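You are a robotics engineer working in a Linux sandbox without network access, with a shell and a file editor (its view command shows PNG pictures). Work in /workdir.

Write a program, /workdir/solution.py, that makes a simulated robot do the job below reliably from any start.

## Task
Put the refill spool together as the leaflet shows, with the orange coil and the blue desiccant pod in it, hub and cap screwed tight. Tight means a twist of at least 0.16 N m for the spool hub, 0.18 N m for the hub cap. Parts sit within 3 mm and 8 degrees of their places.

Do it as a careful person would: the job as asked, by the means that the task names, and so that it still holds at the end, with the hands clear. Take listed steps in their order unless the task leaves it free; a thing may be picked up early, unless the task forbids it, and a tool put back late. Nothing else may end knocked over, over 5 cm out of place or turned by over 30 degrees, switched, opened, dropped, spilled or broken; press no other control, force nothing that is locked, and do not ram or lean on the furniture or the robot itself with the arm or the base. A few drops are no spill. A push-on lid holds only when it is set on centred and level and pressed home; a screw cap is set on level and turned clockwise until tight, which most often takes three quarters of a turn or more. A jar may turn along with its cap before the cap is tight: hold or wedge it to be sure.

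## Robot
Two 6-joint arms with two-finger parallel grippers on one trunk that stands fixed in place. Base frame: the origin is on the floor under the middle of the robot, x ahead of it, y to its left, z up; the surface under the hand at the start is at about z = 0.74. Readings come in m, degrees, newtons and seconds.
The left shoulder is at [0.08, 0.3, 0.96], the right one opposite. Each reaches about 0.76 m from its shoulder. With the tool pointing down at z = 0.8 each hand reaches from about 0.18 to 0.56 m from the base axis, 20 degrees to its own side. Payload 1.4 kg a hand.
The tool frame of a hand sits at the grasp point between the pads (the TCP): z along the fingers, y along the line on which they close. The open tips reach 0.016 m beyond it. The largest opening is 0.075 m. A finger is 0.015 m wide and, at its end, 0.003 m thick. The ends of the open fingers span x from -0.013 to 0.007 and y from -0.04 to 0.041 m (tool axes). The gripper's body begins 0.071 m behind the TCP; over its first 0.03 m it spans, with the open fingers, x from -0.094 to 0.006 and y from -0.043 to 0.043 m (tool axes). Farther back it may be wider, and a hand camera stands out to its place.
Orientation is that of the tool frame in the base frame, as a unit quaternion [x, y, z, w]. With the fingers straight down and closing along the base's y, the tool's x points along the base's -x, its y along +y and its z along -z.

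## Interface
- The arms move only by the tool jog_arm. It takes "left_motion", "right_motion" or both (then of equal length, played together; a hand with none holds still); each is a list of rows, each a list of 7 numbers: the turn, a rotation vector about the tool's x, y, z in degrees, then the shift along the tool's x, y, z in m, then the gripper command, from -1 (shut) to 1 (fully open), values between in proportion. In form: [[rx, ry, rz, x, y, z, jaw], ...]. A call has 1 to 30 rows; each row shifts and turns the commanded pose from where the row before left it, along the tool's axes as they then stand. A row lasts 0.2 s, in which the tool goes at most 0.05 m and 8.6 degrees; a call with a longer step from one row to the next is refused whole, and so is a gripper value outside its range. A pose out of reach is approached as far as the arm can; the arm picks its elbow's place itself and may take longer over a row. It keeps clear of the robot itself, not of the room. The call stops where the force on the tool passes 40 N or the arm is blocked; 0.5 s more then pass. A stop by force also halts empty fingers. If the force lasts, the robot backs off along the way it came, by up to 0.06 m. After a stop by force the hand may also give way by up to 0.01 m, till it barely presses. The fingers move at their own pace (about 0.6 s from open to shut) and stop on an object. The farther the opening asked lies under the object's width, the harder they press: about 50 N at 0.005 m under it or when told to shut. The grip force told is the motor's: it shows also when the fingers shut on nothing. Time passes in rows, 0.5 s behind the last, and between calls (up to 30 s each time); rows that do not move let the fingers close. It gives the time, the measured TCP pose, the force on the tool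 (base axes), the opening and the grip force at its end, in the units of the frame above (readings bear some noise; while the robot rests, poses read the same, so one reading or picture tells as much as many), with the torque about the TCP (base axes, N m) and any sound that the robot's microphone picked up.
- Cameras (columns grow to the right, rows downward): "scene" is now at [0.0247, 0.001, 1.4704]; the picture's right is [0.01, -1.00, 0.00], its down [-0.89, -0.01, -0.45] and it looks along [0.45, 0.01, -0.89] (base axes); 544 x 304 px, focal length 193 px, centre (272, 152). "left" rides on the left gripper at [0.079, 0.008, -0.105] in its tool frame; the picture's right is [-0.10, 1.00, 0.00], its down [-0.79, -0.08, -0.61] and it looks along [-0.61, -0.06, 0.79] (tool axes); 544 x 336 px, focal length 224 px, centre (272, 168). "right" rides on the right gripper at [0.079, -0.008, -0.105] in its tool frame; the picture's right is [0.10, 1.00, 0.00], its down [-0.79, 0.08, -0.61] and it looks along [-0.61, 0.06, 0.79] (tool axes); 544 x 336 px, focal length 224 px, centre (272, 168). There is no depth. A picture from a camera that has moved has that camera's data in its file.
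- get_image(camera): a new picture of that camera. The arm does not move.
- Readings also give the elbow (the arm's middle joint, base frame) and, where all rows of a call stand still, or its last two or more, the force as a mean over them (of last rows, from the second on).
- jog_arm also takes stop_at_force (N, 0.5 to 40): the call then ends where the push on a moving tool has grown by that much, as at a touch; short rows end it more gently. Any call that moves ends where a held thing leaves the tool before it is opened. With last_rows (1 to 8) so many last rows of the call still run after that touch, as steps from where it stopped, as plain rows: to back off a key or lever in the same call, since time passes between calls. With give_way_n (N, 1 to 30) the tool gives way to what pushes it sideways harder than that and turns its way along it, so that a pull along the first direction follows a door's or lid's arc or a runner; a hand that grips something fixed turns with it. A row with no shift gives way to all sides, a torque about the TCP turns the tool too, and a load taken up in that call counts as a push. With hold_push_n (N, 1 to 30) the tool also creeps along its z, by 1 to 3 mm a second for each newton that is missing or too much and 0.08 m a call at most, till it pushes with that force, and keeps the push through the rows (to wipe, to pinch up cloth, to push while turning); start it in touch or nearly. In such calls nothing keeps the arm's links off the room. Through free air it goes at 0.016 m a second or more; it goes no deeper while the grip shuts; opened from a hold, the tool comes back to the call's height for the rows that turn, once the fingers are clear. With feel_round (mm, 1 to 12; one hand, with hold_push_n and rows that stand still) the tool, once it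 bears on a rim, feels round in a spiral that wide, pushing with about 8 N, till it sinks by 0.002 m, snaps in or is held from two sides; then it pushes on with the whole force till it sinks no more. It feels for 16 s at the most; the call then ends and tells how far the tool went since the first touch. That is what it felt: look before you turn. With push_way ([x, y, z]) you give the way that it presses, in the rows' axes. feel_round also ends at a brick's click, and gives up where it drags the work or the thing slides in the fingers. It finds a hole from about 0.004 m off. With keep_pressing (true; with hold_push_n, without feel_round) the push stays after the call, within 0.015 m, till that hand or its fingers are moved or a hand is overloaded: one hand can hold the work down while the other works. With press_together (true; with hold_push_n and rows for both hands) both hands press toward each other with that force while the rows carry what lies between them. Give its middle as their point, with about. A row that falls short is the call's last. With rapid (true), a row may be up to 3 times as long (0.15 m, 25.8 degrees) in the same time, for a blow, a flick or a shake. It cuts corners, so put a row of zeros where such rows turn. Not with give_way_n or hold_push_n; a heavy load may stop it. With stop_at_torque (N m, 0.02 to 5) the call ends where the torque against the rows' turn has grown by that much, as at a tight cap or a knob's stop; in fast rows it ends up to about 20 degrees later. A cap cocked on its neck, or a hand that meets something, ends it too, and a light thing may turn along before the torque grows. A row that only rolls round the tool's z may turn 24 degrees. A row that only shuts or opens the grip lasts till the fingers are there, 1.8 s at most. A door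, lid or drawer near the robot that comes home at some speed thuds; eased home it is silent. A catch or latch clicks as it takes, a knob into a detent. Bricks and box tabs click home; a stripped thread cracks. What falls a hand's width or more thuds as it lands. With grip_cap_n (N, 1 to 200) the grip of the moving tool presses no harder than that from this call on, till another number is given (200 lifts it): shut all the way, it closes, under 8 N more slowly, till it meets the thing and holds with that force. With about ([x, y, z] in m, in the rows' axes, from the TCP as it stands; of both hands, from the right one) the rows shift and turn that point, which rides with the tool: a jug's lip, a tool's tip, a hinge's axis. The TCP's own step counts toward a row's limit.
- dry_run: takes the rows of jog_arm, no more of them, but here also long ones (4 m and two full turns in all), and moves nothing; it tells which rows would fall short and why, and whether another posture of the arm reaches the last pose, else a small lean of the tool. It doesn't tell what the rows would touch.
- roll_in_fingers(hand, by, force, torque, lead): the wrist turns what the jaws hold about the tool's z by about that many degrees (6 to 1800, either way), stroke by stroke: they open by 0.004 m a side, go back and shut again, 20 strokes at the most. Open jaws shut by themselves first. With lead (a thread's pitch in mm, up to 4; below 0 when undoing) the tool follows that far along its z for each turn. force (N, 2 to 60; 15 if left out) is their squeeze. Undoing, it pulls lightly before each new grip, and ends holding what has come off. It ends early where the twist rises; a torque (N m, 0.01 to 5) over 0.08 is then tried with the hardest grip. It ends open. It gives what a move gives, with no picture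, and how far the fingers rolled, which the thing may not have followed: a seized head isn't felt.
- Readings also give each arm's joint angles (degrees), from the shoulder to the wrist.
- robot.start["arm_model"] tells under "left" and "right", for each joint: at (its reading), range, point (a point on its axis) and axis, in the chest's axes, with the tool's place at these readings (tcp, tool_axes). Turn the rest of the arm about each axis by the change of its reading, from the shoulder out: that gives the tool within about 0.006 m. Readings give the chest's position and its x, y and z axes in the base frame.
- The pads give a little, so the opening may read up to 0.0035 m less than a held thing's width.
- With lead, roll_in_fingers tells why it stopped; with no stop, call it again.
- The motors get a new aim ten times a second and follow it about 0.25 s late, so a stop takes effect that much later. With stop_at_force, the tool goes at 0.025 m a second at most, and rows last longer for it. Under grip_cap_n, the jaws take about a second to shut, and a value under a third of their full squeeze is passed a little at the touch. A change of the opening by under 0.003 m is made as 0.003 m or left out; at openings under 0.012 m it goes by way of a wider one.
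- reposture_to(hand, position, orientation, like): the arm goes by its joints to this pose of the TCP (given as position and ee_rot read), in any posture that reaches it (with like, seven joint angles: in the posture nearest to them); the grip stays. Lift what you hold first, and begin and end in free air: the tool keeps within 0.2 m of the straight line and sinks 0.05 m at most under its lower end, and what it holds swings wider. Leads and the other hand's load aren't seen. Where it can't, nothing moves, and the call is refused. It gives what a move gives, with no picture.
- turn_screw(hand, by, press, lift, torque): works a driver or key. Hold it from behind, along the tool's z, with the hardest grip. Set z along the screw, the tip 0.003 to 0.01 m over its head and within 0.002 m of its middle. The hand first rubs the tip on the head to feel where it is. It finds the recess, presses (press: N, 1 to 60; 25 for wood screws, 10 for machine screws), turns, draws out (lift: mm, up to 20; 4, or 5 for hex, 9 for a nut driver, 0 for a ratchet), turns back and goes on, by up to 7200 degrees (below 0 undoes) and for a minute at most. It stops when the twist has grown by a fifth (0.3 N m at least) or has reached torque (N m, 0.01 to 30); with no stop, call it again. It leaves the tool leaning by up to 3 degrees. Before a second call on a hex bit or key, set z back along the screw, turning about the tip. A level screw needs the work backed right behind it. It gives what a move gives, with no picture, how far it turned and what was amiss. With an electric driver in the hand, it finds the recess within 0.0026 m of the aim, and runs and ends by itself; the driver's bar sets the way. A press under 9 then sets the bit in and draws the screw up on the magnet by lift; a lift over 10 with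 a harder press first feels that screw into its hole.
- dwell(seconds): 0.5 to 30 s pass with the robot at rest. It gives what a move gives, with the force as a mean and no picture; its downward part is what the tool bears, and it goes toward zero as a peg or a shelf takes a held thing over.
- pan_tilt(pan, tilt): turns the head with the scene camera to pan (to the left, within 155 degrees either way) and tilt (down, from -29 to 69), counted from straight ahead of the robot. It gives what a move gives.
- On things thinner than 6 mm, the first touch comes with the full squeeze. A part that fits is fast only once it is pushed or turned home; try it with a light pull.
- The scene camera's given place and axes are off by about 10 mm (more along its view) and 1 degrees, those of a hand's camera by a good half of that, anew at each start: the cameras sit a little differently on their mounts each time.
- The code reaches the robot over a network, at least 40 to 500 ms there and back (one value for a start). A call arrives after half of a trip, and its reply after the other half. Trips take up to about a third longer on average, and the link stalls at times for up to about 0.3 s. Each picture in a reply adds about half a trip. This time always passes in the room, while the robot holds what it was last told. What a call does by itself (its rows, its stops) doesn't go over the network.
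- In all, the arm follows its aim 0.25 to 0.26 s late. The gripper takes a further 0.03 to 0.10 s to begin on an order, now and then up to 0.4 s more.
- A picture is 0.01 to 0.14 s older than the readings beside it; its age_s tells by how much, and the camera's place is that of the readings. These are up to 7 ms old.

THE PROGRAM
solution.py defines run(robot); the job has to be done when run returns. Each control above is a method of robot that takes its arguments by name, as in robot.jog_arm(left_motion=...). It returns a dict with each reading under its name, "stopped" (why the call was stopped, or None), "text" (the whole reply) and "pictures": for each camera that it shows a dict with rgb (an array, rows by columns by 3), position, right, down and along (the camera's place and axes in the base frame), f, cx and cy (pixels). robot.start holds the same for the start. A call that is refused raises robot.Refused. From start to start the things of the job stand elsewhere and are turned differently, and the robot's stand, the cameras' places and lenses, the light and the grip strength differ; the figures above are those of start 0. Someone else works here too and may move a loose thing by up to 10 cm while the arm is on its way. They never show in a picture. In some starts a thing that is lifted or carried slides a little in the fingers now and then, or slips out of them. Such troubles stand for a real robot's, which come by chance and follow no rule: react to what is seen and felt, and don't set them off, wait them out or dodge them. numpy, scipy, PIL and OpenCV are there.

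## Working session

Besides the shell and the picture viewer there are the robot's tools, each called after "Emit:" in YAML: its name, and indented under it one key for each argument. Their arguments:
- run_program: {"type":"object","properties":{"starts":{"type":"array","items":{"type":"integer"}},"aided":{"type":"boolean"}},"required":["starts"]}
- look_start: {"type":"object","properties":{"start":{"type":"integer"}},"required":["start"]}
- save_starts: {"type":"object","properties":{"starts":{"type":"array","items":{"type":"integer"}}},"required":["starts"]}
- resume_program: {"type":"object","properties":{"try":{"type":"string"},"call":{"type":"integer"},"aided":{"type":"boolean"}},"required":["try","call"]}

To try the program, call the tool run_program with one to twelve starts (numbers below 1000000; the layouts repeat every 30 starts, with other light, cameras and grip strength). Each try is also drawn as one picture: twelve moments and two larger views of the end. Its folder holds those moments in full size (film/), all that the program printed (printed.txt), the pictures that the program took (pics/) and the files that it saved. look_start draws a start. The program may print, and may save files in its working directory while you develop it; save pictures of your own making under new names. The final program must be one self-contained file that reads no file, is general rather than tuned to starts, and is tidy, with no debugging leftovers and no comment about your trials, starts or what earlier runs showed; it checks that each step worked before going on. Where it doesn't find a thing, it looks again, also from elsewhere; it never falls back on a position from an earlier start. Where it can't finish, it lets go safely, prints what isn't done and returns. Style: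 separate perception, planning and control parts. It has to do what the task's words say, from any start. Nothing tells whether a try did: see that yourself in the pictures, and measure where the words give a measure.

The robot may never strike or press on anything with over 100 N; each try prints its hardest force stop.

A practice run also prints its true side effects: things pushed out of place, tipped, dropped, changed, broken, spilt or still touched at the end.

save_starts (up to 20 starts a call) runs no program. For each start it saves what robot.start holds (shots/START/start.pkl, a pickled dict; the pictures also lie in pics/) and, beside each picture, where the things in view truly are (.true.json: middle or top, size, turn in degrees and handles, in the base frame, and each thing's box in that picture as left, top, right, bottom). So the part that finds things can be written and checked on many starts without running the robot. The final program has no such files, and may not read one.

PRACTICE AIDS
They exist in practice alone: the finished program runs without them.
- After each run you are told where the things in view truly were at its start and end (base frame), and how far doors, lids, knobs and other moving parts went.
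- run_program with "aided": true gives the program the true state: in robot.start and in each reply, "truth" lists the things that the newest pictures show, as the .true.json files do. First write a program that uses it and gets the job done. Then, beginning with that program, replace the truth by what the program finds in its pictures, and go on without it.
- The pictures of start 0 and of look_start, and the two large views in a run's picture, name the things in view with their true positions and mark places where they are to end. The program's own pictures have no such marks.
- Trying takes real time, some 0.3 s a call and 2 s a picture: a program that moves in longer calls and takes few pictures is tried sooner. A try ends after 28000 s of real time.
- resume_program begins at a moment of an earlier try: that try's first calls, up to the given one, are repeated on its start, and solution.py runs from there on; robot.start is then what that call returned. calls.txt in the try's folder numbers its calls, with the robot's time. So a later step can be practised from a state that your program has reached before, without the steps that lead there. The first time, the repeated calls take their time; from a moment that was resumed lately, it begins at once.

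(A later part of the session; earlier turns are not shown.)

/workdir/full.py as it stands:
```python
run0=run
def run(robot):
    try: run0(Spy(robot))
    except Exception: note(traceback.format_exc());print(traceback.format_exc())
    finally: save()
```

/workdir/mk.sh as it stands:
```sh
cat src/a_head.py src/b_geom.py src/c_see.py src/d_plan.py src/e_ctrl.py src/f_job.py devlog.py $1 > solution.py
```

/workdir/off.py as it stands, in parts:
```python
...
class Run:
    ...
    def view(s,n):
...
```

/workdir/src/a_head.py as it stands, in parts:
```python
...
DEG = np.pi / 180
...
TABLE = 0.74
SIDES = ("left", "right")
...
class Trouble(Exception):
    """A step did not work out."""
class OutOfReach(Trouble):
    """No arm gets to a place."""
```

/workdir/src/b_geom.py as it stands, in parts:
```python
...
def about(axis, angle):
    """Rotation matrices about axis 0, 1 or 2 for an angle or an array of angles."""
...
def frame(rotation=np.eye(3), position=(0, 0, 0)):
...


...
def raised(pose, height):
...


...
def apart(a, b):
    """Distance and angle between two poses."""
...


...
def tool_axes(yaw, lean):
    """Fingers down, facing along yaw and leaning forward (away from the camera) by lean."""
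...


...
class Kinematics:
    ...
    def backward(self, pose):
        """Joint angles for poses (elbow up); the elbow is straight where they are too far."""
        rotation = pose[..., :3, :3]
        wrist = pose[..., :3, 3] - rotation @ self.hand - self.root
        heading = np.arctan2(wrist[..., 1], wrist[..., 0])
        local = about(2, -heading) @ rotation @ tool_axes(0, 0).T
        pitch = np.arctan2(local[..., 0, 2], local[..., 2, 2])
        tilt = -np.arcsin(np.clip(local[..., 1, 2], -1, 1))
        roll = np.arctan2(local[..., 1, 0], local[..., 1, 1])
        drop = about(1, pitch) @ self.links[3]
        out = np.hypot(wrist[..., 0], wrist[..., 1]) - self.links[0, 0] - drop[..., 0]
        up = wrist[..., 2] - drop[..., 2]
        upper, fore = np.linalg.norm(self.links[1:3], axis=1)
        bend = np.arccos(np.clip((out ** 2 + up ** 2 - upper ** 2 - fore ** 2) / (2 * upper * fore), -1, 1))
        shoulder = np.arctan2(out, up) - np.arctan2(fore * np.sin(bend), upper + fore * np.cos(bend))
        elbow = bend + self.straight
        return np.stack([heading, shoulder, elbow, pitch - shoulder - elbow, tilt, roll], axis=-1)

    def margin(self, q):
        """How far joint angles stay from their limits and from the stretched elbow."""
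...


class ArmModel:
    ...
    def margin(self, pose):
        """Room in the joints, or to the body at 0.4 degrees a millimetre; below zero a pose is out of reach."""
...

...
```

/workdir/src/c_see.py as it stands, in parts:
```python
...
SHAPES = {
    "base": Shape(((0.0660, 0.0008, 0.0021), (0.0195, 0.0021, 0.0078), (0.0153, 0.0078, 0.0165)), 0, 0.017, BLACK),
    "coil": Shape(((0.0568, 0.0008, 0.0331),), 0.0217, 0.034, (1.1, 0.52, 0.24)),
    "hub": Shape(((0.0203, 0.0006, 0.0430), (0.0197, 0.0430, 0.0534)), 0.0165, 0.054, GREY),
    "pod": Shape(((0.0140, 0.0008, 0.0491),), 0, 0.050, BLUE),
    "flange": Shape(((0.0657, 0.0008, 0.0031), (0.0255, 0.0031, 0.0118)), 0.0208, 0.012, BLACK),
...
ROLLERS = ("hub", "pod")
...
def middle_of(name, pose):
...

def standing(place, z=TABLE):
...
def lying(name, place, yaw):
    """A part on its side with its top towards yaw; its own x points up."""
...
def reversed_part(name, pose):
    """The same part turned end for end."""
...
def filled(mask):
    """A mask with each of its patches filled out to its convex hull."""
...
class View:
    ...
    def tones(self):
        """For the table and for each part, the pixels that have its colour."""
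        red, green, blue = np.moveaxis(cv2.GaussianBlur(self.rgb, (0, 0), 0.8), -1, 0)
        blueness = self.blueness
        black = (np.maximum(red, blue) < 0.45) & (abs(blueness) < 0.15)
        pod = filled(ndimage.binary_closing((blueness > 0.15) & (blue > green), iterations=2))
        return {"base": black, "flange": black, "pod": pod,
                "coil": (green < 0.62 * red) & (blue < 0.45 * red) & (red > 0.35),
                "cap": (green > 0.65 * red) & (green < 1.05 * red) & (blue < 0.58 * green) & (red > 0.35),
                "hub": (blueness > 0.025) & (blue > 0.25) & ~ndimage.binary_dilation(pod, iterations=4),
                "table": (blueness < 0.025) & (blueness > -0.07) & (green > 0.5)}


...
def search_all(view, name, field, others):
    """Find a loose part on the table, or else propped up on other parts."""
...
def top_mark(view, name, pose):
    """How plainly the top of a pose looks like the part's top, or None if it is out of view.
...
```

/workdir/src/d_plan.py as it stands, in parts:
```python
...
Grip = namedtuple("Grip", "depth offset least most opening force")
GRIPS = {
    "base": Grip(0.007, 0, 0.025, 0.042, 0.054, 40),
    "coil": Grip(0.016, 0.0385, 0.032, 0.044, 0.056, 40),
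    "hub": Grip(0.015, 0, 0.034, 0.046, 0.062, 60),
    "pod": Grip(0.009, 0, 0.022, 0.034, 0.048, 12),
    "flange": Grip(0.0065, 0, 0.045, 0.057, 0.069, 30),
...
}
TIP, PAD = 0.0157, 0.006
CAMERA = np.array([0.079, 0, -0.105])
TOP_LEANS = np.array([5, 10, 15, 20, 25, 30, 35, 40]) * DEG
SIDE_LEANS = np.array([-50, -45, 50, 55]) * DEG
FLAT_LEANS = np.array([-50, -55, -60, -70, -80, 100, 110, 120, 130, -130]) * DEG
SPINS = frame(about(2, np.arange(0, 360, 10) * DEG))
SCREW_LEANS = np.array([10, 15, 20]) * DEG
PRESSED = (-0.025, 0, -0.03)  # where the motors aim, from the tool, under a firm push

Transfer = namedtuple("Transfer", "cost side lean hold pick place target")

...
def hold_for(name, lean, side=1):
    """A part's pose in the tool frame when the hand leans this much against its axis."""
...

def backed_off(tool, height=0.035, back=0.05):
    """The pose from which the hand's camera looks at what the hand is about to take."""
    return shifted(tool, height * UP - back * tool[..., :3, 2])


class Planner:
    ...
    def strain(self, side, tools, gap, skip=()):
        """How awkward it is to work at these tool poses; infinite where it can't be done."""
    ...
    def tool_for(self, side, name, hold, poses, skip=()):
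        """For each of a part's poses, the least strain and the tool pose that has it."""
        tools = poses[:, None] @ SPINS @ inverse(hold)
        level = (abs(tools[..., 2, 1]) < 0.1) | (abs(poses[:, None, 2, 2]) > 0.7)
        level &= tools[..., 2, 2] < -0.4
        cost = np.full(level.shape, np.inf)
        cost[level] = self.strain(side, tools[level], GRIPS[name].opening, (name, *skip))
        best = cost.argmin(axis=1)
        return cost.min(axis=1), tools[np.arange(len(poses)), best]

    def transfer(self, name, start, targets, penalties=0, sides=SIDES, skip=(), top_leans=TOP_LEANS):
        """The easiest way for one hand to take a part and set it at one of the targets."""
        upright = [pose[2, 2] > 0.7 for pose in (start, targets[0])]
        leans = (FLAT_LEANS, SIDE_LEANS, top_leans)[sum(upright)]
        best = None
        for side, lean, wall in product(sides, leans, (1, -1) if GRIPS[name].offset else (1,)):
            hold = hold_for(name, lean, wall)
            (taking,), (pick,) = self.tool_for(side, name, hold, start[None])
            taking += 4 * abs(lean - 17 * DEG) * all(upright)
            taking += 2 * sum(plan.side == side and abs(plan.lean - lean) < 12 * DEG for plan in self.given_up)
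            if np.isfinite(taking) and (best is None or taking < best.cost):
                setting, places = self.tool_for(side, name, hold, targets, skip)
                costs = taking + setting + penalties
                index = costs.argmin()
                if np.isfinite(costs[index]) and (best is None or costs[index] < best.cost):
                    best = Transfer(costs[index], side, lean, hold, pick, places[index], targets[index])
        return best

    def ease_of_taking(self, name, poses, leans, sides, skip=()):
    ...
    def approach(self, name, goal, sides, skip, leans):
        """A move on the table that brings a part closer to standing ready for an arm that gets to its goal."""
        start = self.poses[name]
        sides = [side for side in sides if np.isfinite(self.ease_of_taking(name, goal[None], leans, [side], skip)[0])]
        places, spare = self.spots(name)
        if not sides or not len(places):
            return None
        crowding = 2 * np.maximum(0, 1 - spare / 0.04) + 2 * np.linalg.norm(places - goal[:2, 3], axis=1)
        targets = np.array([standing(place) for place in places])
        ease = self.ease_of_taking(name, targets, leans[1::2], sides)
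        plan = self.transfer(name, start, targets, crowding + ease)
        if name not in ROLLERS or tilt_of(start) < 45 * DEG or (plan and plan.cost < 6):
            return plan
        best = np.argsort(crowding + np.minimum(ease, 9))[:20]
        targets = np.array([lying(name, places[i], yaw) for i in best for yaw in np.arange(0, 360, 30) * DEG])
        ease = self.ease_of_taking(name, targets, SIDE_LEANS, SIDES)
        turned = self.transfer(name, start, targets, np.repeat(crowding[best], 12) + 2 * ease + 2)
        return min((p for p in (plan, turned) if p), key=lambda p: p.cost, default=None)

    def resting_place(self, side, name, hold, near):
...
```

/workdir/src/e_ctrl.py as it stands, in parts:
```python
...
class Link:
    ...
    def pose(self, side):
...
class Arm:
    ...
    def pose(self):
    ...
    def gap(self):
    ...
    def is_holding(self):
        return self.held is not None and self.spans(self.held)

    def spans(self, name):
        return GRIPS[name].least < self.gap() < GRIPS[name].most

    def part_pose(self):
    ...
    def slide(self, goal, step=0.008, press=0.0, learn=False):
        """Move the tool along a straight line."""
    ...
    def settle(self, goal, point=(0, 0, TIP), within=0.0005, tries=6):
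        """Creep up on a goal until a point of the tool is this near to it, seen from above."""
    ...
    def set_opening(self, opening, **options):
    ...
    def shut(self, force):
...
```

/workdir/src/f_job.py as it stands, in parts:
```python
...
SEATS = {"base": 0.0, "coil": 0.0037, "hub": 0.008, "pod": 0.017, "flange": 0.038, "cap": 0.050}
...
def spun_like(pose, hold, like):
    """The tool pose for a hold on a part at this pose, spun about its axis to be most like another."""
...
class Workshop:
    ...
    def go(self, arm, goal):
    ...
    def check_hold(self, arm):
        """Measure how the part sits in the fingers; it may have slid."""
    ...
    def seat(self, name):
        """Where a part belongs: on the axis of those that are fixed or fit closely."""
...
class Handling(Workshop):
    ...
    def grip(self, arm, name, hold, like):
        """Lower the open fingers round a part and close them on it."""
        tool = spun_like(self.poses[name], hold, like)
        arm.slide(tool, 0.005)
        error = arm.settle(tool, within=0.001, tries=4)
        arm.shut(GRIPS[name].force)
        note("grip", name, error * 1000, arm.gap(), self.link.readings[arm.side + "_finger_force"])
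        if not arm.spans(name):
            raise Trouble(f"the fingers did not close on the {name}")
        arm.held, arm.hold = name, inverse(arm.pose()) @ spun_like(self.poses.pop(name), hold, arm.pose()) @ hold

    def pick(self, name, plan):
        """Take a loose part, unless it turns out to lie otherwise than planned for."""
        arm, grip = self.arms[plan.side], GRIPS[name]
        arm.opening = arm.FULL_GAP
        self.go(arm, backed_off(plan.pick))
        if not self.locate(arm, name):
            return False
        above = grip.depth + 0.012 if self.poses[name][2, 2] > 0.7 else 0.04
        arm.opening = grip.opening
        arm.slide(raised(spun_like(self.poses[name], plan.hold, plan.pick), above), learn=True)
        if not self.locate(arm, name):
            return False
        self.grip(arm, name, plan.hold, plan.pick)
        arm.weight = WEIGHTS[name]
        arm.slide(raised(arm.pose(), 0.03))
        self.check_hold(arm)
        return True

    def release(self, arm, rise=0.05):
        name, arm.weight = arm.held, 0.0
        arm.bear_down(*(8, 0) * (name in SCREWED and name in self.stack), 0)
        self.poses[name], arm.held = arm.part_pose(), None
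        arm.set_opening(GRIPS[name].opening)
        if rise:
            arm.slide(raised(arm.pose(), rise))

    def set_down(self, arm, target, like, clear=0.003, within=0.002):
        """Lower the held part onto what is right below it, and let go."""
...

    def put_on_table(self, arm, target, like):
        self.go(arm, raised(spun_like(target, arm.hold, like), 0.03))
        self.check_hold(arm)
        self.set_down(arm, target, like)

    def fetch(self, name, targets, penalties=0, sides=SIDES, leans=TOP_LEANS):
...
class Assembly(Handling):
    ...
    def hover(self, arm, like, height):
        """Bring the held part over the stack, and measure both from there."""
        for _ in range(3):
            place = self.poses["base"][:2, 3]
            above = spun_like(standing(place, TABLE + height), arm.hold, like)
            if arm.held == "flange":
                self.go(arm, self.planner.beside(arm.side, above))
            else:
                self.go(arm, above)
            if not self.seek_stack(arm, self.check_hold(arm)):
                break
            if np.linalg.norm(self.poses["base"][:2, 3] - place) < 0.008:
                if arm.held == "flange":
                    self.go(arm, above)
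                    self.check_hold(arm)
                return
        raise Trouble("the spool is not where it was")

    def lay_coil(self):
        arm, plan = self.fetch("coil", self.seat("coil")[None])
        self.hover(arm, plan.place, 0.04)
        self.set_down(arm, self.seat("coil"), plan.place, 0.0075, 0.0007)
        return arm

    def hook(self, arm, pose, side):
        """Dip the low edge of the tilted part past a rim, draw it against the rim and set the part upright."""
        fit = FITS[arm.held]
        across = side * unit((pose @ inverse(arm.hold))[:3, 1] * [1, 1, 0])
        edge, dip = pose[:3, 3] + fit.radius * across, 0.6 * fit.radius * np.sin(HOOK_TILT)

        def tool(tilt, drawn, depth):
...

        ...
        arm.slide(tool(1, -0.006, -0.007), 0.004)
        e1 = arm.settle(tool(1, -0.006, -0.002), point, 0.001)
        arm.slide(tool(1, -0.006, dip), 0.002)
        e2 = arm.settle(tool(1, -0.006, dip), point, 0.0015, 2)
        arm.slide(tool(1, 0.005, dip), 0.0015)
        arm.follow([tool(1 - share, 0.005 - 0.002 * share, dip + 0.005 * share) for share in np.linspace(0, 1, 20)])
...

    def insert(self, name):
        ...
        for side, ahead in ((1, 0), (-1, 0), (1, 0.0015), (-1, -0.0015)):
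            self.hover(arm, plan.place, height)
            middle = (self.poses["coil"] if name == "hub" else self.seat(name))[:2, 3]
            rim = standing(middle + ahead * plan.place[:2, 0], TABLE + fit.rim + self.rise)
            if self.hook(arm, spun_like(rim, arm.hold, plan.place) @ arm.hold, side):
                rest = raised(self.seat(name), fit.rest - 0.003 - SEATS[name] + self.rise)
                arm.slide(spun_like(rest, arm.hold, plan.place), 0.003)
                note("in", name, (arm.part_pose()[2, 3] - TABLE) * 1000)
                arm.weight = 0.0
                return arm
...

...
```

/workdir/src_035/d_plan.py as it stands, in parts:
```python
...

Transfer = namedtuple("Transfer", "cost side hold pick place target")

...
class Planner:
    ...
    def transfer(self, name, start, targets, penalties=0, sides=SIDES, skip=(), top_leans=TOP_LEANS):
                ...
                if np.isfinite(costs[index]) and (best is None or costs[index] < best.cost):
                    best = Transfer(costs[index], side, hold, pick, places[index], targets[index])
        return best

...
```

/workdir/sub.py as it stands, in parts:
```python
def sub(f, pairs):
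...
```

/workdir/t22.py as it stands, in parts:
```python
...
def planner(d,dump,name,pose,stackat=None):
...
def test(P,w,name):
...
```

View /workdir/tmp/m.png

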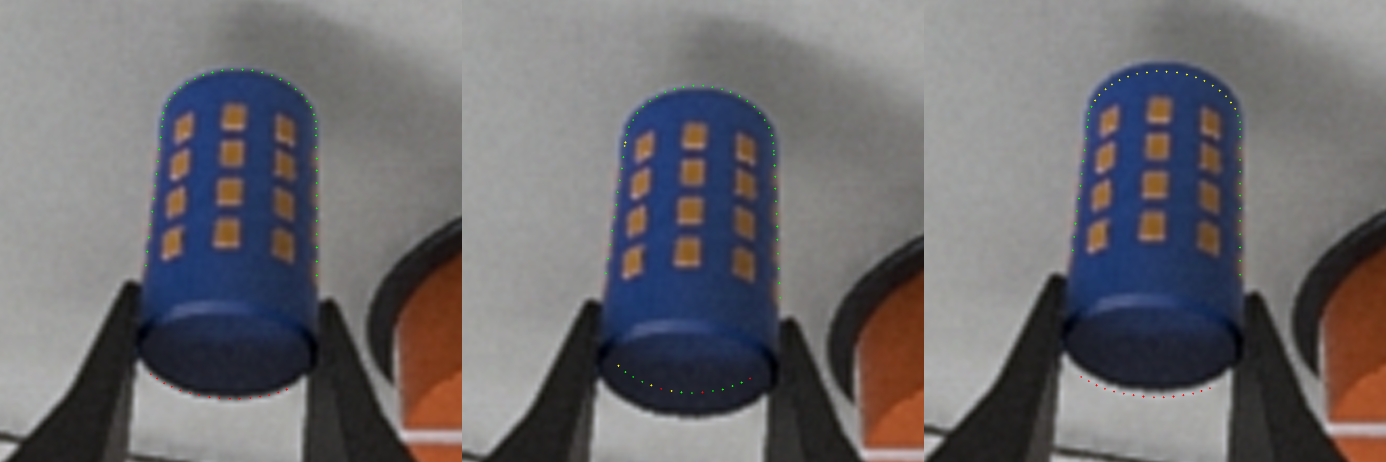

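```bash
cd /workdir && python3 - <<'E'
from sub import sub
sub('src/b_geom.py',[
('''        """Joint angles for poses (elbow up); the elbow is straight where they are too far."""''',
 '''        """Joint angles for poses (elbow up); the elbow is all but straight where they are too far."""'''),
('''        bend = np.arccos(np.clip((out ** 2 + up ** 2 - upper ** 2 - fore ** 2) / (2 * upper * fore), -1, 1))
''','''        cosine = (out ** 2 + up ** 2 - upper ** 2 - fore ** 2) / (2 * upper * fore)
        bend = np.arccos(np.clip(cosine, -1, np.cos(11 * DEG)))
'''),
])
sub('src/c_see.py',[
('''        pod = filled(ndimage.binary_closing((blueness > 0.15) & (blue > green), iterations=2))
''','''        lit, shaded = (blueness > 0.15) & (blue > green), (blueness > 0.1) & (blue > green) & (blue < 0.4)
        pod = filled(ndimage.binary_closing(ndimage.binary_propagation(lit, mask=lit | shaded), iterations=2))
'''),
])
sub('src/d_plan.py',[
('''TIP, PAD = 0.0157, 0.006
''','''END_GRIPS = {"hub": Grip(0.02, 0, 0.048, 0.06, 0.075, 30), "pod": Grip(0.02, 0, 0.044, 0.056, 0.072, 12)}
TIP, PAD = 0.0157, 0.006
'''),
('''FLAT_LEANS = np.array([-50, -55, -60, -70, -80, 100, 110, 120, 130, -130]) * DEG
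''','''FLAT_LEANS = np.array([-50, -55, -60, -70, -80, 100, 110, 120, 130, -130]) * DEG
SPARE_LEANS = np.array([60, 70, 80, -100, -110, -120]) * DEG
'''),
('"cost side lean hold pick place target"','"cost side hold pick place target"'),
('''def backed_off(tool''','''def holds_for(name, start, target, top_leans):
    """The holds with which a part may be taken from one pose to another, and their extra costs."""
    upright = [pose[2, 2] > 0.7 for pose in (start, target)]
    if all(upright):
        walls = (1, -1) if GRIPS[name].offset else (1,)
        return [(hold_for(name, lean, wall), 4 * abs(lean - 17 * DEG)) for lean, wall in product(top_leans, walls)]
    if any(upright):
        return [(hold_for(name, lean), 0) for lean in SIDE_LEANS]
    by_ends = frame(about(0, np.pi / 2), (0, SHAPES[name].height / 2, PAD))
    return ([(hold_for(name, lean), 0) for lean in FLAT_LEANS] + [(hold_for(name, lean), 1) for lean in SPARE_LEANS]
            + [(hold, 3) for hold in (by_ends, reversed_part(name, by_ends))])


def grip_for(name, hold):
    return END_GRIPS[name] if abs(hold[1, 2]) > 0.7 else GRIPS[name]


def backed_off(tool'''),
('''        cost[level] = self.strain(side, tools[level], GRIPS[name].opening, (name, *skip))
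''','''        cost[level] = self.strain(side, tools[level], grip_for(name, hold).opening, (name, *skip))
        if grip_for(name, hold) is not GRIPS[name]:
            cost += 3 * abs(tools[..., 2, 0] + 0.25)
'''),
('''        upright = [pose[2, 2] > 0.7 for pose in (start, targets[0])]
        leans = (FLAT_LEANS, SIDE_LEANS, top_leans)[sum(upright)]
        best = None
        for side, lean, wall in product(sides, leans, (1, -1) if GRIPS[name].offset else (1,)):
            hold = hold_for(name, lean, wall)
            (taking,), (pick,) = self.tool_for(side, name, hold, start[None])
            taking += 4 * abs(lean - 17 * DEG) * all(upright)
            taking += 2 * sum(plan.side == side and abs(plan.lean - lean) < 12 * DEG for plan in self.given_up)
''','''        best = None
        for side, (hold, extra) in product(sides, holds_for(name, start, targets[0], top_leans)):
            (taking,), (pick,) = self.tool_for(side, name, hold, start[None])
            taking += extra + 2 * sum(plan.side == side and apart(plan.hold, hold)[1] < 12 * DEG for plan in self.given_up)
'''),
('Transfer(costs[index], side, lean, hold,','Transfer(costs[index], side, hold,'),
('''        best = np.argsort(crowding + np.minimum(ease, 9))[:20]
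        targets = np.array([lying(name, places[i], yaw) for i in best for yaw in np.arange(0, 360, 30) * DEG])
        ease = self.ease_of_taking(name, targets, SIDE_LEANS, SIDES)
        turned = self.transfer(name, start, targets, np.repeat(crowding[best], 12) + 2 * ease + 2)
        return min((p for p in (plan, turned) if p), key=lambda p: p.cost, default=None)
''','''        targets = np.array([lying(name, place, yaw) for place in places for yaw in np.arange(0, 360, 30) * DEG])
        costs = np.repeat(crowding + np.minimum(ease, 3), 12) + 2 * self.ease_of_taking(name, targets, SIDE_LEANS, SIDES)
        usable = np.isfinite(costs)
        turned = usable.any() and self.transfer(name, start, targets[usable], costs[usable] + 2)
        return min((option for option in (plan, turned) if option), key=lambda option: option.cost, default=None)
'''),
])
sub('src/e_ctrl.py',[
('''        return self.held is not None and self.spans(self.held)

    def spans(self, name):
        return GRIPS[name].least < self.gap() < GRIPS[name].most
''','''        return self.held is not None and self.spans(grip_for(self.held, self.hold))

    def spans(self, grip):
        return grip.least < self.gap() < grip.most
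'''),
])
sub('src/f_job.py',[
('''        error = arm.settle(tool, within=0.001, tries=4)
        arm.shut(GRIPS[name].force)
''','''        error = arm.settle(tool, within=0.001, tries=4)
        if np.linalg.norm(error) > 0.007:
            raise Trouble(f"the fingers do not get round the {name}")
        arm.shut(grip_for(name, hold).force)
'''),
('''        if not arm.spans(name):
''','''        if not arm.spans(grip_for(name, hold)):
'''),
('''        arm, grip = self.arms[plan.side], GRIPS[name]
''','''        arm, grip = self.arms[plan.side], grip_for(name, plan.hold)
'''),
('''        arm.set_opening(GRIPS[name].opening)
        if rise:''','''        arm.set_opening(grip_for(name, arm.hold).opening)
        if rise:'''),
('''    def put_on_table(self, arm, target, like):
        self.go(arm, raised(spun_like(target, arm.hold, like), 0.03))
        self.check_hold(arm)
        self.set_down(arm, target, like)
''','''    def within_reach(self, arm, target, like):
        """The tool pose that sets the held part at a target: as planned, or another if the part has slid."""
        tool = spun_like(target, arm.hold, like)
        if min(arm.model.margin(tool), arm.model.margin(raised(tool, 0.04))) > 0:
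            return tool
        (strain,), (tool,) = self.planner.tool_for(arm.side, arm.held, arm.hold, target[None], self.stack)
        if np.isinf(strain):
            raise OutOfReach(f"the hand can't take the {arm.held} to its place")
        return tool

    def put_on_table(self, arm, target, like):
        like = self.within_reach(arm, target, like)
        self.go(arm, raised(like, 0.03))
        self.check_hold(arm)
        self.set_down(arm, target, like)
'''),
('''        """Bring the held part over the stack, and measure both from there."""
        for _ in range(3):
            place = self.poses["base"][:2, 3]
            above = spun_like(standing(place, TABLE + height), arm.hold, like)
''','''        """Bring the held part over the stack and measure both from there; gives the tool pose for its seat."""
        for _ in range(3):
            like, place = self.within_reach(arm, self.seat(arm.held), like), self.poses["base"][:2, 3]
            above = spun_like(standing(place, TABLE + height), arm.hold, like)
'''),
('''                    self.check_hold(arm)
                return
''','''                    self.check_hold(arm)
                return self.within_reach(arm, self.seat(arm.held), like)
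'''),
('''        self.hover(arm, plan.place, 0.04)
        self.set_down(arm, self.seat("coil"), plan.place, 0.0075, 0.0007)
''','''        like = self.hover(arm, plan.place, 0.04)
        self.set_down(arm, self.seat("coil"), like, 0.0075, 0.0007)
'''),
('''        e1 = arm.settle(tool(1, -0.006, -0.002), point, 0.001)
''','''        e1 = arm.settle(tool(1, -0.006, -0.002), point, 0.001)
        if np.linalg.norm(e1) > 0.007:
            return False
'''),
('''            self.hover(arm, plan.place, height)
            middle = (self.poses["coil"] if name == "hub" else self.seat(name))[:2, 3]
            rim = standing(middle + ahead * plan.place[:2, 0], TABLE + fit.rim + self.rise)
            if self.hook(arm, spun_like(rim, arm.hold, plan.place) @ arm.hold, side):
                rest = raised(self.seat(name), fit.rest - 0.003 - SEATS[name] + self.rise)
                arm.slide(spun_like(rest, arm.hold, plan.place), 0.003)
''','''            like = self.hover(arm, plan.place, height)
            middle = (self.poses["coil"] if name == "hub" else self.seat(name))[:2, 3]
            rim = standing(middle + ahead * like[:2, 0], TABLE + fit.rim + self.rise)
            if self.hook(arm, spun_like(rim, arm.hold, like) @ arm.hold, side):
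                rest = raised(self.seat(name), fit.rest - 0.003 - SEATS[name] + self.rise)
                arm.slide(spun_like(rest, arm.hold, like), 0.003)
'''),
])
E
cat > t26.py <<'E'
from t22 import *
for n in ROLLERS:
    for h,_ in holds_for(n,lying(n,(0,0),0),lying(n,(0,0),0),0)[-2:]: print(h[:3].ravel(),middle_of(n,h)*1000)
print(tool_axes(0,15*DEG)[2,0])
R=Run('040_start37','hub');v=R.view(350);w=R.w
s=search_all(v,'pod',w['chart'].field,w['poses'])
for p in (s.pose,reversed_part('pod',s.pose)):
    print(top_mark(v,'pod',p));P,w=planner('040_start37','hub','pod',p,(.570,-.043));test(P,w,'pod')
for yaw in (-14,166):
    print('hub yaw',yaw);test(*planner('040_start19','coil','hub',lying('hub',(.284,.093),yaw*DEG)),'hub')
E
ulimit -v 3000000; timeout 300 python3 t26.py | cut -c1-260; timeout 100 python3 t25.py | head -2
grep -h " grip " runs/03[569]*/out.txt runs/040*/out.txt | python3 -c "
import sys,re,numpy as np
e=np.array([[float(x) for x in re.findall(r'-?\d+\.?\d*',l.split('[')[1].split(']')[0])] for l in sys.stdin]);n=np.linalg.norm(e,axis=1);print(len(n),np.percentile(n,[50,90,99,100]),np.sort(n)[-6:])"
grep -h " hook " runs/03[569]*/out.txt runs/040*/out.txt | python3 -c "
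import sys,re,numpy as np
e=np.array([[float(x) for x in re.findall(r'-?\d+\.?\d*',l.split('[')[1].split(']')[0])] for l in sys.stdin]);n=np.linalg.norm(e,axis=1);print(len(n),np.percentile(n,[50,90,99,100]),np.sort(n)[-6:])"
```

```text
[ 1.    0.    0.    0.    0.    0.   -1.    0.03  0.    1.    0.    0.01] [0. 0. 6.]
[ 1.    0.    0.    0.    0.   -0.    1.   -0.03  0.   -1.   -0.    0.01] [0. 0. 6.]
[ 1.    0.    0.    0.    0.    0.   -1.    0.03  0.    1.    0.    0.01] [0. 0. 6.]
[ 1.    0.    0.    0.    0.   -0.    1.   -0.03  0.   -1.   -0.    0.01] [0. 0. 6.]
-0.258819045102521
116.221504
1.0 65 [-1.86 -0.06 -0.05 -0.18 -0.32]
1.0 64 [-1.91 -0.07  0.01 -0.18 -0.38]
595 [  1.27941393   3.73113915  50.62255261 232.15436179] [131.4238871  134.27406377 195.10530951 209.57322539 216.53208377
 232.15436179]
155 [ 1.26826653  4.19869539 13.867134   61.74970931] [11.78488439 12.15033333 13.02256503 13.78255056 13.9664276  61.74970931]Traceback (most recent call last):
  File "/workdir/t26.py", line 8, in <module>
    print(top_mark(v,'pod',p));P,w=planner('040_start37','hub','pod',p,(.570,-.043));test(P,w,'pod')
                                                                                     ~~~~^^^^^^^^^^^
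  File "/workdir/t22.py", line 13, in test
    print(' strain',st,'sides',sides,[P.ease_of_taking(name,goal[None],leans,[s],w['stack']) for s in SIDES],len(P.spots(name)[0]),'->',p and (round(p.cost,1),p.side,round(p.lean/DEG),p.target[:3,3],p.target[:3,2]),'%.1fs'%(time.time()-t))
                                                                                                                                                                            ^^^^^^
AttributeError: 'Transfer' object has no attribute 'lean'
```

```bash
cd /workdir && sed -i 's/round(p.lean\/DEG)/p.hold[:3,2]/' t22.py && ulimit -v 3000000; timeout 300 python3 t26.py | tail -n +6 | cut -c1-260; python3 - <<'E'
import glob,re,numpy as np
for f in sorted(glob.glob('runs/03[569]*/out.txt')+glob.glob('runs/040*/out.txt')):
    for l in open(f):
        w=l.split()
        if len(w)>3 and w[2] in('grip','hook'):
            e=np.array([float(x) for x in re.findall(r'-?\d+\.?\d*',l.split('[')[1].split(']')[0])])
            if np.linalg.norm(e)>5.5: print(f[5:-8],l.strip()[:130])
E
```

```text
116.221504
 strain {'left': inf, 'right': inf} sides ('left', 'right') [array([2.05]), array([2.04])] 147 -> (np.float64(10.1), 'right', array([ 0.,  1., -0.]), array([0.45, 0.07, 0.75]), array([-0.87,  0.5 ,  0.  ])) 1.2s
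   left []
   right []
1739.1903
 strain {'left': inf, 'right': inf} sides ('left', 'right') [array([2.05]), array([2.04])] 147 -> (np.float64(10.6), 'left', array([ 0., -1.,  0.]), array([0.38, 0.14, 0.75]), array([-0.5 , -0.87,  0.  ])) 1.1s
   left []
   right []
hub yaw -14
 strain {'left': np.float64(2.7020970345025015), 'right': np.float64(0.0010715791082631654)} sides ['left', 'right'] [array([0.01]), array([0.01])] 163 -> (np.float64(8.4), 'right', array([ 0.98,  0.  , -0.17]), array([ 0.45, -0.49,  0.76]), array([-0.87,  0.5
   left []
   right [(-70, 2.9), (-80, 1.4)]
hub yaw 166
 strain {'left': np.float64(2.7020970345025015), 'right': np.float64(0.0010715791082631654)} sides ['left', 'right'] [array([0.01]), array([0.01])] 163 -> (np.float64(9.9), 'left', array([0.87, 0.  , 0.5 ]), array([0.38, 0.26, 0.76]), array([-0.5 , -0.87,  0. 
   left []
   right [(100, 2.7), (110, 2.4)]
035_start11 423 874s grip cap [5.81 0.3  7.  ] 0.049 55.0
035_start11 447 922s grip cap [4.55 2.69 5.62] 0.049 55.3
035_start11 471 969s grip cap [1.38 2.34 5.44] 0.0491 54.8
036_start14 134 280s grip hub [-0.98  1.38 -8.73] 0.0377 56.0
036_start14 234 455s grip hub [-0.8   1.36 -5.5 ] 0.0377 55.7
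036_start14 258 503s grip hub [-3.24  1.82 -8.36] 0.0374 56.0
036_start14 286 561s grip hub [-0.55  0.61 -6.9 ] 0.0374 55.9
036_start14 420 827s hook cap 1 [ 0.08 -0.61 -7.3 ] [-2.08  1.15 -7.71] depth [ 0.21  2.82 -0.31]
036_start14 457 896s grip cap [-1.67  0.54 -8.62] 0.0488 56.3
036_start14 488 965s grip cap [-2.67  0.76 -7.42] 0.0488 55.4
036_start14 519 1035s grip cap [-3.84  1.38 -9.07] 0.0488 55.7
036_start14 550 1099s grip cap [-2.46  0.5  -6.51] 0.0488 56.0
036_start14 581 1164s grip cap [-1.5   0.28 -6.38] 0.0488 56.6
036_start17 169 352s grip hub [-4.91  2.97 -4.09] 0.0395 53.4
036_start17 255 520s grip hub [-3.49  3.52 -3.26] 0.0386 52.7
036_start17 437 892s hook cap -1 [-5.99  5.39 -6.33] [-5.13  5.33 -4.11] depth [-13.29   8.68  -5.86]
036_start17 453 928s hook cap 1 [-8.57  5.69 -5.75] [-7.46  4.02 -6.23] depth [-7.41  6.21 -1.  ]
036_start17 469 965s hook cap -1 [-4.35  4.08 -4.26] [-7.61  6.45 -8.25] depth [-11.09   7.76  -5.77]
036_start17 496 1024s grip cap [-10.37   4.2   -9.6 ] 0.0483 52.5
036_start17 513 1062s hook cap 1 [-6.33  4.16 -5.33] [-6.72  2.82 -6.13] depth [-8.25  6.9  -2.56]
036_start17 529 1100s hook cap -1 [-5.34  4.67 -6.4 ] [-6.53  6.3  -5.5 ] depth [-16.66  11.25  -2.05]
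036_start17 545 1137s hook cap 1 [-8.73  6.31 -8.89] [-7.04  4.49 -6.64] depth [-7.62  6.87 -1.33]
036_start17 561 1174s hook cap -1 [-5.64  6.76 -6.27] [-6.8   6.5  -7.77] depth [-16.09  10.31  -5.56]
036_start17 588 1236s grip cap [-7.36  2.37 -9.01] 0.0487 53.0
036_start17 628 1315s hook cap 1 [-5.23  2.5  -7.61] [-8.35  5.14 -9.08] depth [-11.88   9.27  -5.49]
036_start17 644 1353s hook cap -1 [-7.79  5.17 -7.76] [ -9.09   7.58 -11.54] depth [-14.07   8.07  -5.82]
036_start17 660 1391s hook cap 1 [-9.2   5.44 -7.44] [-9.1   5.27 -5.75] depth [-14.1   10.98  -5.97]
036_start17 676 1429s hook cap -1 [-7.81  8.01 -8.05] [-7.65  6.42 -9.13] depth [-16.39  10.27  -5.61]
036_start18 320 688s grip cap [-8.44  2.96 -5.08] 0.0488 52.3
036_start19 321 628s grip pod [-13.98  20.03 -36.85] 0.0002 0.1
036_start19 340 675s grip pod [-10.03  18.87 -33.51] 0.0 45.1
036_start19 359 723s grip pod [-12.14  17.22 -35.22] 0.0 0.1
036_start19 378 770s grip pod [-13.87  20.94 -36.75] 0.0 22.6
036_start19 397 816s grip pod [ -9.71  15.04 -32.31] 0.0 14.8
036_start19 416 863s grip pod [-13.16  19.63 -38.84] 0.0 0.1
036_start19 435 910s grip pod [ -8.63  16.92 -39.63] 0.0 0.1
036_start20 68 120s grip base [  49.29  -64.24 -177.51] 0.0 9.5
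036_start20 91 162s grip base [  70.15  -88.02 -184.98] 0.0 0.1
036_start20 115 211s grip base [ 21.32 -89.14 -94.19] 0.0 0.0
036_start20 140 265s grip base [  79.54 -174.54  -84.44] 0.0 0.2
036_start20 165 331s grip base [  68.91 -212.64  -62.7 ] 0.0 0.2
036_start20 348 642s grip base [  11.51 -128.21  -38.2 ] 0.0 7.8
040_start37 300 689s hook pod 1 [41.15 28.65 36.04] [41.07 29.03 37.68] depth [43.12 24.08 53.79]
040_start43 188 373s grip hub [-1.53  0.19 -5.66] 0.0391 56.7
```

```bash
cd /workdir && sh mk.sh full.py; python3 -c "import ast;ast.parse(open('solution.py').read())"
```

```text
(no output)
```

Emit:
run_program:
  starts: [19,49,37,30,32,33,34,36,39,40,41,42]
  aided: true

```text
start 19: the program ran to its end; ended at 930 s after 522 calls; force stops 0; side effects: none; picture: runs/041_start19/film.png
truly, at the start (base frame, m): spool base middle [0.508, -0.076, 0.748], turned 3.0 degrees; filament coil middle [0.472, 0.25, 0.757], turned 30.0 degrees; desiccant pod middle [0.344, -0.15, 0.765], turned -90.0 degrees; top flange middle [0.468, -0.261, 0.746], turned -110.0 degrees; spool hub middle [0.285, 0.094, 0.76], turned -14.0 degrees; hub cap middle [0.375, 0.055, 0.75], turned -51.0 degrees
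truly, at the end (base frame, m): spool base middle [0.459, -0.045, 0.748], turned 7.0 degrees; filament coil middle [0.459, -0.045, 0.761], turned -16.0 degrees; top flange middle [0.459, -0.045, 0.784], turned -83.0 degrees; spool hub middle [0.459, -0.045, 0.775], turned -54.0 degrees; hub cap middle [0.459, -0.045, 0.8], turned -91.0 degrees
The spool is put together, with hub and cap screwed tight.

start 49: the program ran to its end; ended at 1047 s after 553 calls; force stops 0; side effects: none; picture: runs/041_start49/film.png
truly, at the start (base frame, m): spool base middle [0.508, -0.076, 0.748], turned 3.0 degrees; filament coil middle [0.472, 0.25, 0.757], turned 30.0 degrees; desiccant pod middle [0.344, -0.15, 0.765], turned -90.0 degrees; top flange middle [0.468, -0.261, 0.746], turned -110.0 degrees; spool hub middle [0.285, 0.094, 0.76], turned -14.0 degrees; hub cap middle [0.375, 0.055, 0.75], turned -51.0 degrees; spool leaflet middle [0.727, -0.076, 0.873], turned -87.0 degrees
truly, at the end (base frame, m): spool base middle [0.459, -0.044, 0.748], turned 0.0 degrees; filament coil middle [0.459, -0.044, 0.761], turned -13.0 degrees; desiccant pod middle [0.459, -0.043, 0.782], turned -73.0 degrees; top flange middle [0.459, -0.044, 0.784], turned -83.0 degrees; spool hub middle [0.459, -0.044, 0.775], turned 116.0 degrees; hub cap middle [0.459, -0.044, 0.8], turned -87.0 degrees
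The spool is put together, with hub and cap screwed tight.

start 37: the program ran to its end; ended at 1060 s after 471 calls; force stops 0; side effects: none; picture: runs/041_start37/film.png
truly, at the start (base frame, m): spool base middle [0.509, -0.065, 0.748], turned 38.0 degrees; filament coil middle [0.54, 0.208, 0.757], turned -51.0 degrees; desiccant pod middle [0.439, -0.191, 0.765], turned -163.0 degrees; top flange middle [0.423, -0.315, 0.746], turned 73.0 degrees; spool hub middle [0.385, 0.082, 0.76], turned 55.0 degrees; hub cap middle [0.366, -0.046, 0.75], turned 114.0 degrees; spool leaflet middle [0.743, -0.135, 0.873], turned -90.0 degrees
truly, at the end (base frame, m): spool base middle [0.514, -0.066, 0.748], turned 28.0 degrees; filament coil middle [0.513, -0.066, 0.761], turned -79.0 degrees; desiccant pod middle [0.515, -0.066, 0.782], turned 177.0 degrees; top flange middle [0.514, -0.067, 0.784], turned 76.0 degrees; spool hub middle [0.514, -0.066, 0.775], turned 110.0 degrees; hub cap middle [0.514, -0.066, 0.803], turned 116.0 degrees
The spool is put together, with hub and cap screwed tight.

start 30: the program ran to its end; ended at 1003 s after 529 calls; force stops 0; side effects: none; picture: runs/041_start30/film.png
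truly, at the start (base frame, m): spool base middle [0.409, 0.25, 0.748], turned 29.0 degrees; filament coil middle [0.383, 0.004, 0.757], turned -120.0 degrees; desiccant pod middle [0.542, -0.041, 0.765], turned -4.0 degrees; top flange middle [0.531, -0.299, 0.746], turned 125.0 degrees; spool hub middle [0.56, 0.058, 0.76], turned -165.0 degrees; hub cap middle [0.371, -0.229, 0.75], turned -69.0 degrees
truly, at the end (base frame, m): spool base middle [0.398, 0.247, 0.748], turned 12.0 degrees; filament coil middle [0.399, 0.247, 0.761], turned -100.0 degrees; top flange middle [0.398, 0.247, 0.784], turned -177.0 degrees; hub cap middle [0.398, 0.247, 0.8], turned -29.0 degrees
The spool is put together, with hub and cap screwed tight.

start 32: the program ran to its end; ended at 825 s after 454 calls; force stops 0; side effects: none; picture: runs/041_start32/film.png
truly, at the start (base frame, m): spool base middle [0.361, -0.034, 0.748], turned 4.0 degrees; filament coil middle [0.511, 0.081, 0.757], turned -94.0 degrees; desiccant pod middle [0.413, -0.339, 0.765], turned -167.0 degrees; top flange middle [0.494, -0.21, 0.746], turned -93.0 degrees; spool hub middle [0.421, 0.352, 0.76], turned 110.0 degrees; hub cap middle [0.323, -0.176, 0.75], turned -67.0 degrees; spool leaflet middle [0.764, 0.062, 0.873], turned -96.0 degrees
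truly, at the end (base frame, m): spool base middle [0.347, -0.016, 0.748], turned -14.0 degrees; top flange middle [0.347, -0.016, 0.784], turned -67.0 degrees; hub cap middle [0.347, -0.016, 0.8], turned -70.0 degrees
The spool is put together, with hub and cap screwed tight.

start 33: the program ran to its end; ended at 1081 s after 553 calls; force stops 0; side effects: none; picture: runs/041_start33/film.png
truly, at the start (base frame, m): spool base middle [0.593, -0.052, 0.748], turned -166.0 degrees; filament coil middle [0.692, 0.205, 0.757], turned 120.0 degrees; desiccant pod middle [0.473, 0.066, 0.765], turned -9.0 degrees; top flange middle [0.584, -0.341, 0.746], turned 69.0 degrees; spool hub middle [0.453, -0.03, 0.76], turned -167.0 degrees; hub cap middle [0.466, -0.183, 0.75], turned 82.0 degrees
truly, at the end (base frame, m): spool base middle [0.462, 0.198, 0.748], turned -155.0 degrees; filament coil middle [0.462, 0.197, 0.761], turned 87.0 degrees; top flange middle [0.462, 0.198, 0.784], turned 112.0 degrees; hub cap middle [0.462, 0.198, 0.8], turned 98.0 degrees
The spool is put together, with hub and cap screwed tight.

start 34: the program ran to its end; ended at 907 s after 516 calls; force stops 0; side effects: none; picture: runs/041_start34/film.png
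truly, at the start (base frame, m): spool base middle [0.463, -0.041, 0.748], turned -12.0 degrees; filament coil middle [0.597, 0.14, 0.757], turned 10.0 degrees; desiccant pod middle [0.459, -0.387, 0.765], turned -75.0 degrees; top flange middle [0.527, -0.221, 0.746], turned 176.0 degrees; spool hub middle [0.604, -0.092, 0.76], turned -111.0 degrees; hub cap middle [0.392, -0.229, 0.75], turned -39.0 degrees
truly, at the end (base frame, m): spool base middle [0.437, -0.005, 0.748], turned -8.0 degrees; filament coil middle [0.437, -0.005, 0.761], turned -16.0 degrees; desiccant pod middle [0.437, -0.005, 0.782], turned -42.0 degrees; top flange middle [0.437, -0.004, 0.784], turned -156.0 degrees; spool hub middle [0.437, -0.005, 0.775], turned 130.0 degrees; hub cap middle [0.437, -0.005, 0.8], turned -23.0 degrees
The spool is put together, with hub and cap screwed tight.

start 36: the program ran to its end; ended at 1000 s after 491 calls; force stops 0; side effects: none; picture: runs/041_start36/film.png
truly, at the start (base frame, m): spool base middle [0.368, 0.041, 0.748], turned -78.0 degrees; filament coil middle [0.5, 0.227, 0.757], turned 124.0 degrees; desiccant pod middle [0.561, -0.015, 0.765], turned 24.0 degrees; top flange middle [0.495, -0.186, 0.746], turned 118.0 degrees; spool hub middle [0.329, 0.187, 0.76], turned -38.0 degrees; hub cap middle [0.516, -0.378, 0.75], turned -15.0 degrees
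truly, at the end (base frame, m): spool base middle [0.369, 0.044, 0.748], turned -86.0 degrees; filament coil middle [0.369, 0.043, 0.761], turned 78.0 degrees; desiccant pod middle [0.37, 0.042, 0.782], turned 15.0 degrees; top flange middle [0.369, 0.043, 0.784], turned 145.0 degrees; spool hub middle [0.369, 0.044, 0.775], turned 50.0 degrees; hub cap middle [0.369, 0.044, 0.8], turned 17.0 degrees
The spool is put together, with hub and cap screwed tight.

start 39: the program ran to its end; ended at 1072 s after 531 calls; force stops 0; side effects: none; picture: runs/041_start39/film.png
truly, at the start (base frame, m): spool base middle [0.574, 0.053, 0.748], turned 5.0 degrees; filament coil middle [0.6, 0.239, 0.757], turned -22.0 degrees; desiccant pod middle [0.478, -0.297, 0.765], turned -94.0 degrees; top flange middle [0.543, -0.146, 0.746], turned 173.0 degrees; spool hub middle [0.377, 0.214, 0.76], turned -165.0 degrees; hub cap middle [0.373, 0.114, 0.75], turned 5.0 degrees
truly, at the end (base frame, m): spool base middle [0.425, -0.008, 0.748], turned -31.0 degrees; filament coil middle [0.425, -0.007, 0.761], turned -72.0 degrees; top flange middle [0.425, -0.007, 0.784], turned -170.0 degrees; hub cap middle [0.425, -0.008, 0.8], turned -22.0 degrees
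The spool is put together, with hub and cap screwed tight.

start 40: the program ran to its end; ended at 1248 s after 668 calls; force stops 0; side effects: none; picture: runs/041_start40/film.png
truly, at the start (base frame, m): spool base middle [0.435, -0.011, 0.748], turned 40.0 degrees; filament coil middle [0.513, 0.293, 0.757], turned 4.0 degrees; desiccant pod middle [0.628, -0.111, 0.765], turned 70.0 degrees; top flange middle [0.495, -0.257, 0.746], turned -123.0 degrees; spool hub middle [0.487, 0.122, 0.76], turned 13.0 degrees; hub cap middle [0.351, -0.208, 0.75], turned -4.0 degrees
truly, at the end (base frame, m): spool base middle [0.423, -0.003, 0.748], turned 24.0 degrees; filament coil middle [0.423, -0.002, 0.761], turned -52.0 degrees; desiccant pod middle [0.423, -0.003, 0.782], turned 79.0 degrees; top flange middle [0.423, -0.003, 0.784], turned -94.0 degrees; spool hub middle [0.423, -0.003, 0.775], turned 131.0 degrees; hub cap middle [0.423, -0.003, 0.8], turned -11.0 degrees
The spool is put together, with hub and cap screwed tight.

start 41: the program ran to its end; ended at 1092 s after 535 calls; force stops 0; side effects: none; picture: runs/041_start41/film.png
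truly, at the start (base frame, m): spool base middle [0.529, 0.038, 0.748], turned -157.0 degrees; filament coil middle [0.622, 0.221, 0.757], turned 80.0 degrees; desiccant pod middle [0.408, 0.013, 0.765], turned 174.0 degrees; top flange middle [0.554, -0.246, 0.746], turned -103.0 degrees; spool hub middle [0.401, 0.219, 0.76], turned 152.0 degrees; hub cap middle [0.519, -0.11, 0.75], turned 104.0 degrees
truly, at the end (base frame, m): spool base middle [0.491, 0.129, 0.748], turned -157.0 degrees; filament coil middle [0.492, 0.128, 0.761], turned 21.0 degrees; top flange middle [0.492, 0.128, 0.784], turned -65.0 degrees; hub cap middle [0.491, 0.129, 0.8], turned 115.0 degrees
The spool is put together, with hub and cap screwed tight.

start 42: the program ran to its end; ended at 896 s after 473 calls; force stops 0; side effects: none; picture: runs/041_start42/film.png
truly, at the start (base frame, m): spool base middle [0.497, 0.051, 0.748], turned -126.0 degrees; filament coil middle [0.564, 0.28, 0.757], turned 148.0 degrees; desiccant pod middle [0.434, 0.194, 0.765], turned -178.0 degrees; top flange middle [0.588, -0.266, 0.746], turned 174.0 degrees; spool hub middle [0.368, 0.245, 0.76], turned 84.0 degrees; hub cap middle [0.6, -0.107, 0.75], turned 26.0 degrees
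truly, at the end (base frame, m): spool base middle [0.407, -0.012, 0.748], turned -146.0 degrees; filament coil middle [0.407, -0.012, 0.761], turned 99.0 degrees; desiccant pod middle [0.408, -0.012, 0.782], turned 173.0 degrees; top flange middle [0.407, -0.012, 0.784], turned -149.0 degrees; spool hub middle [0.407, -0.012, 0.775], turned 141.0 degrees; hub cap middle [0.407, -0.012, 0.8], turned 31.0 degrees
The spool is put together, with hub and cap screwed tight.
```

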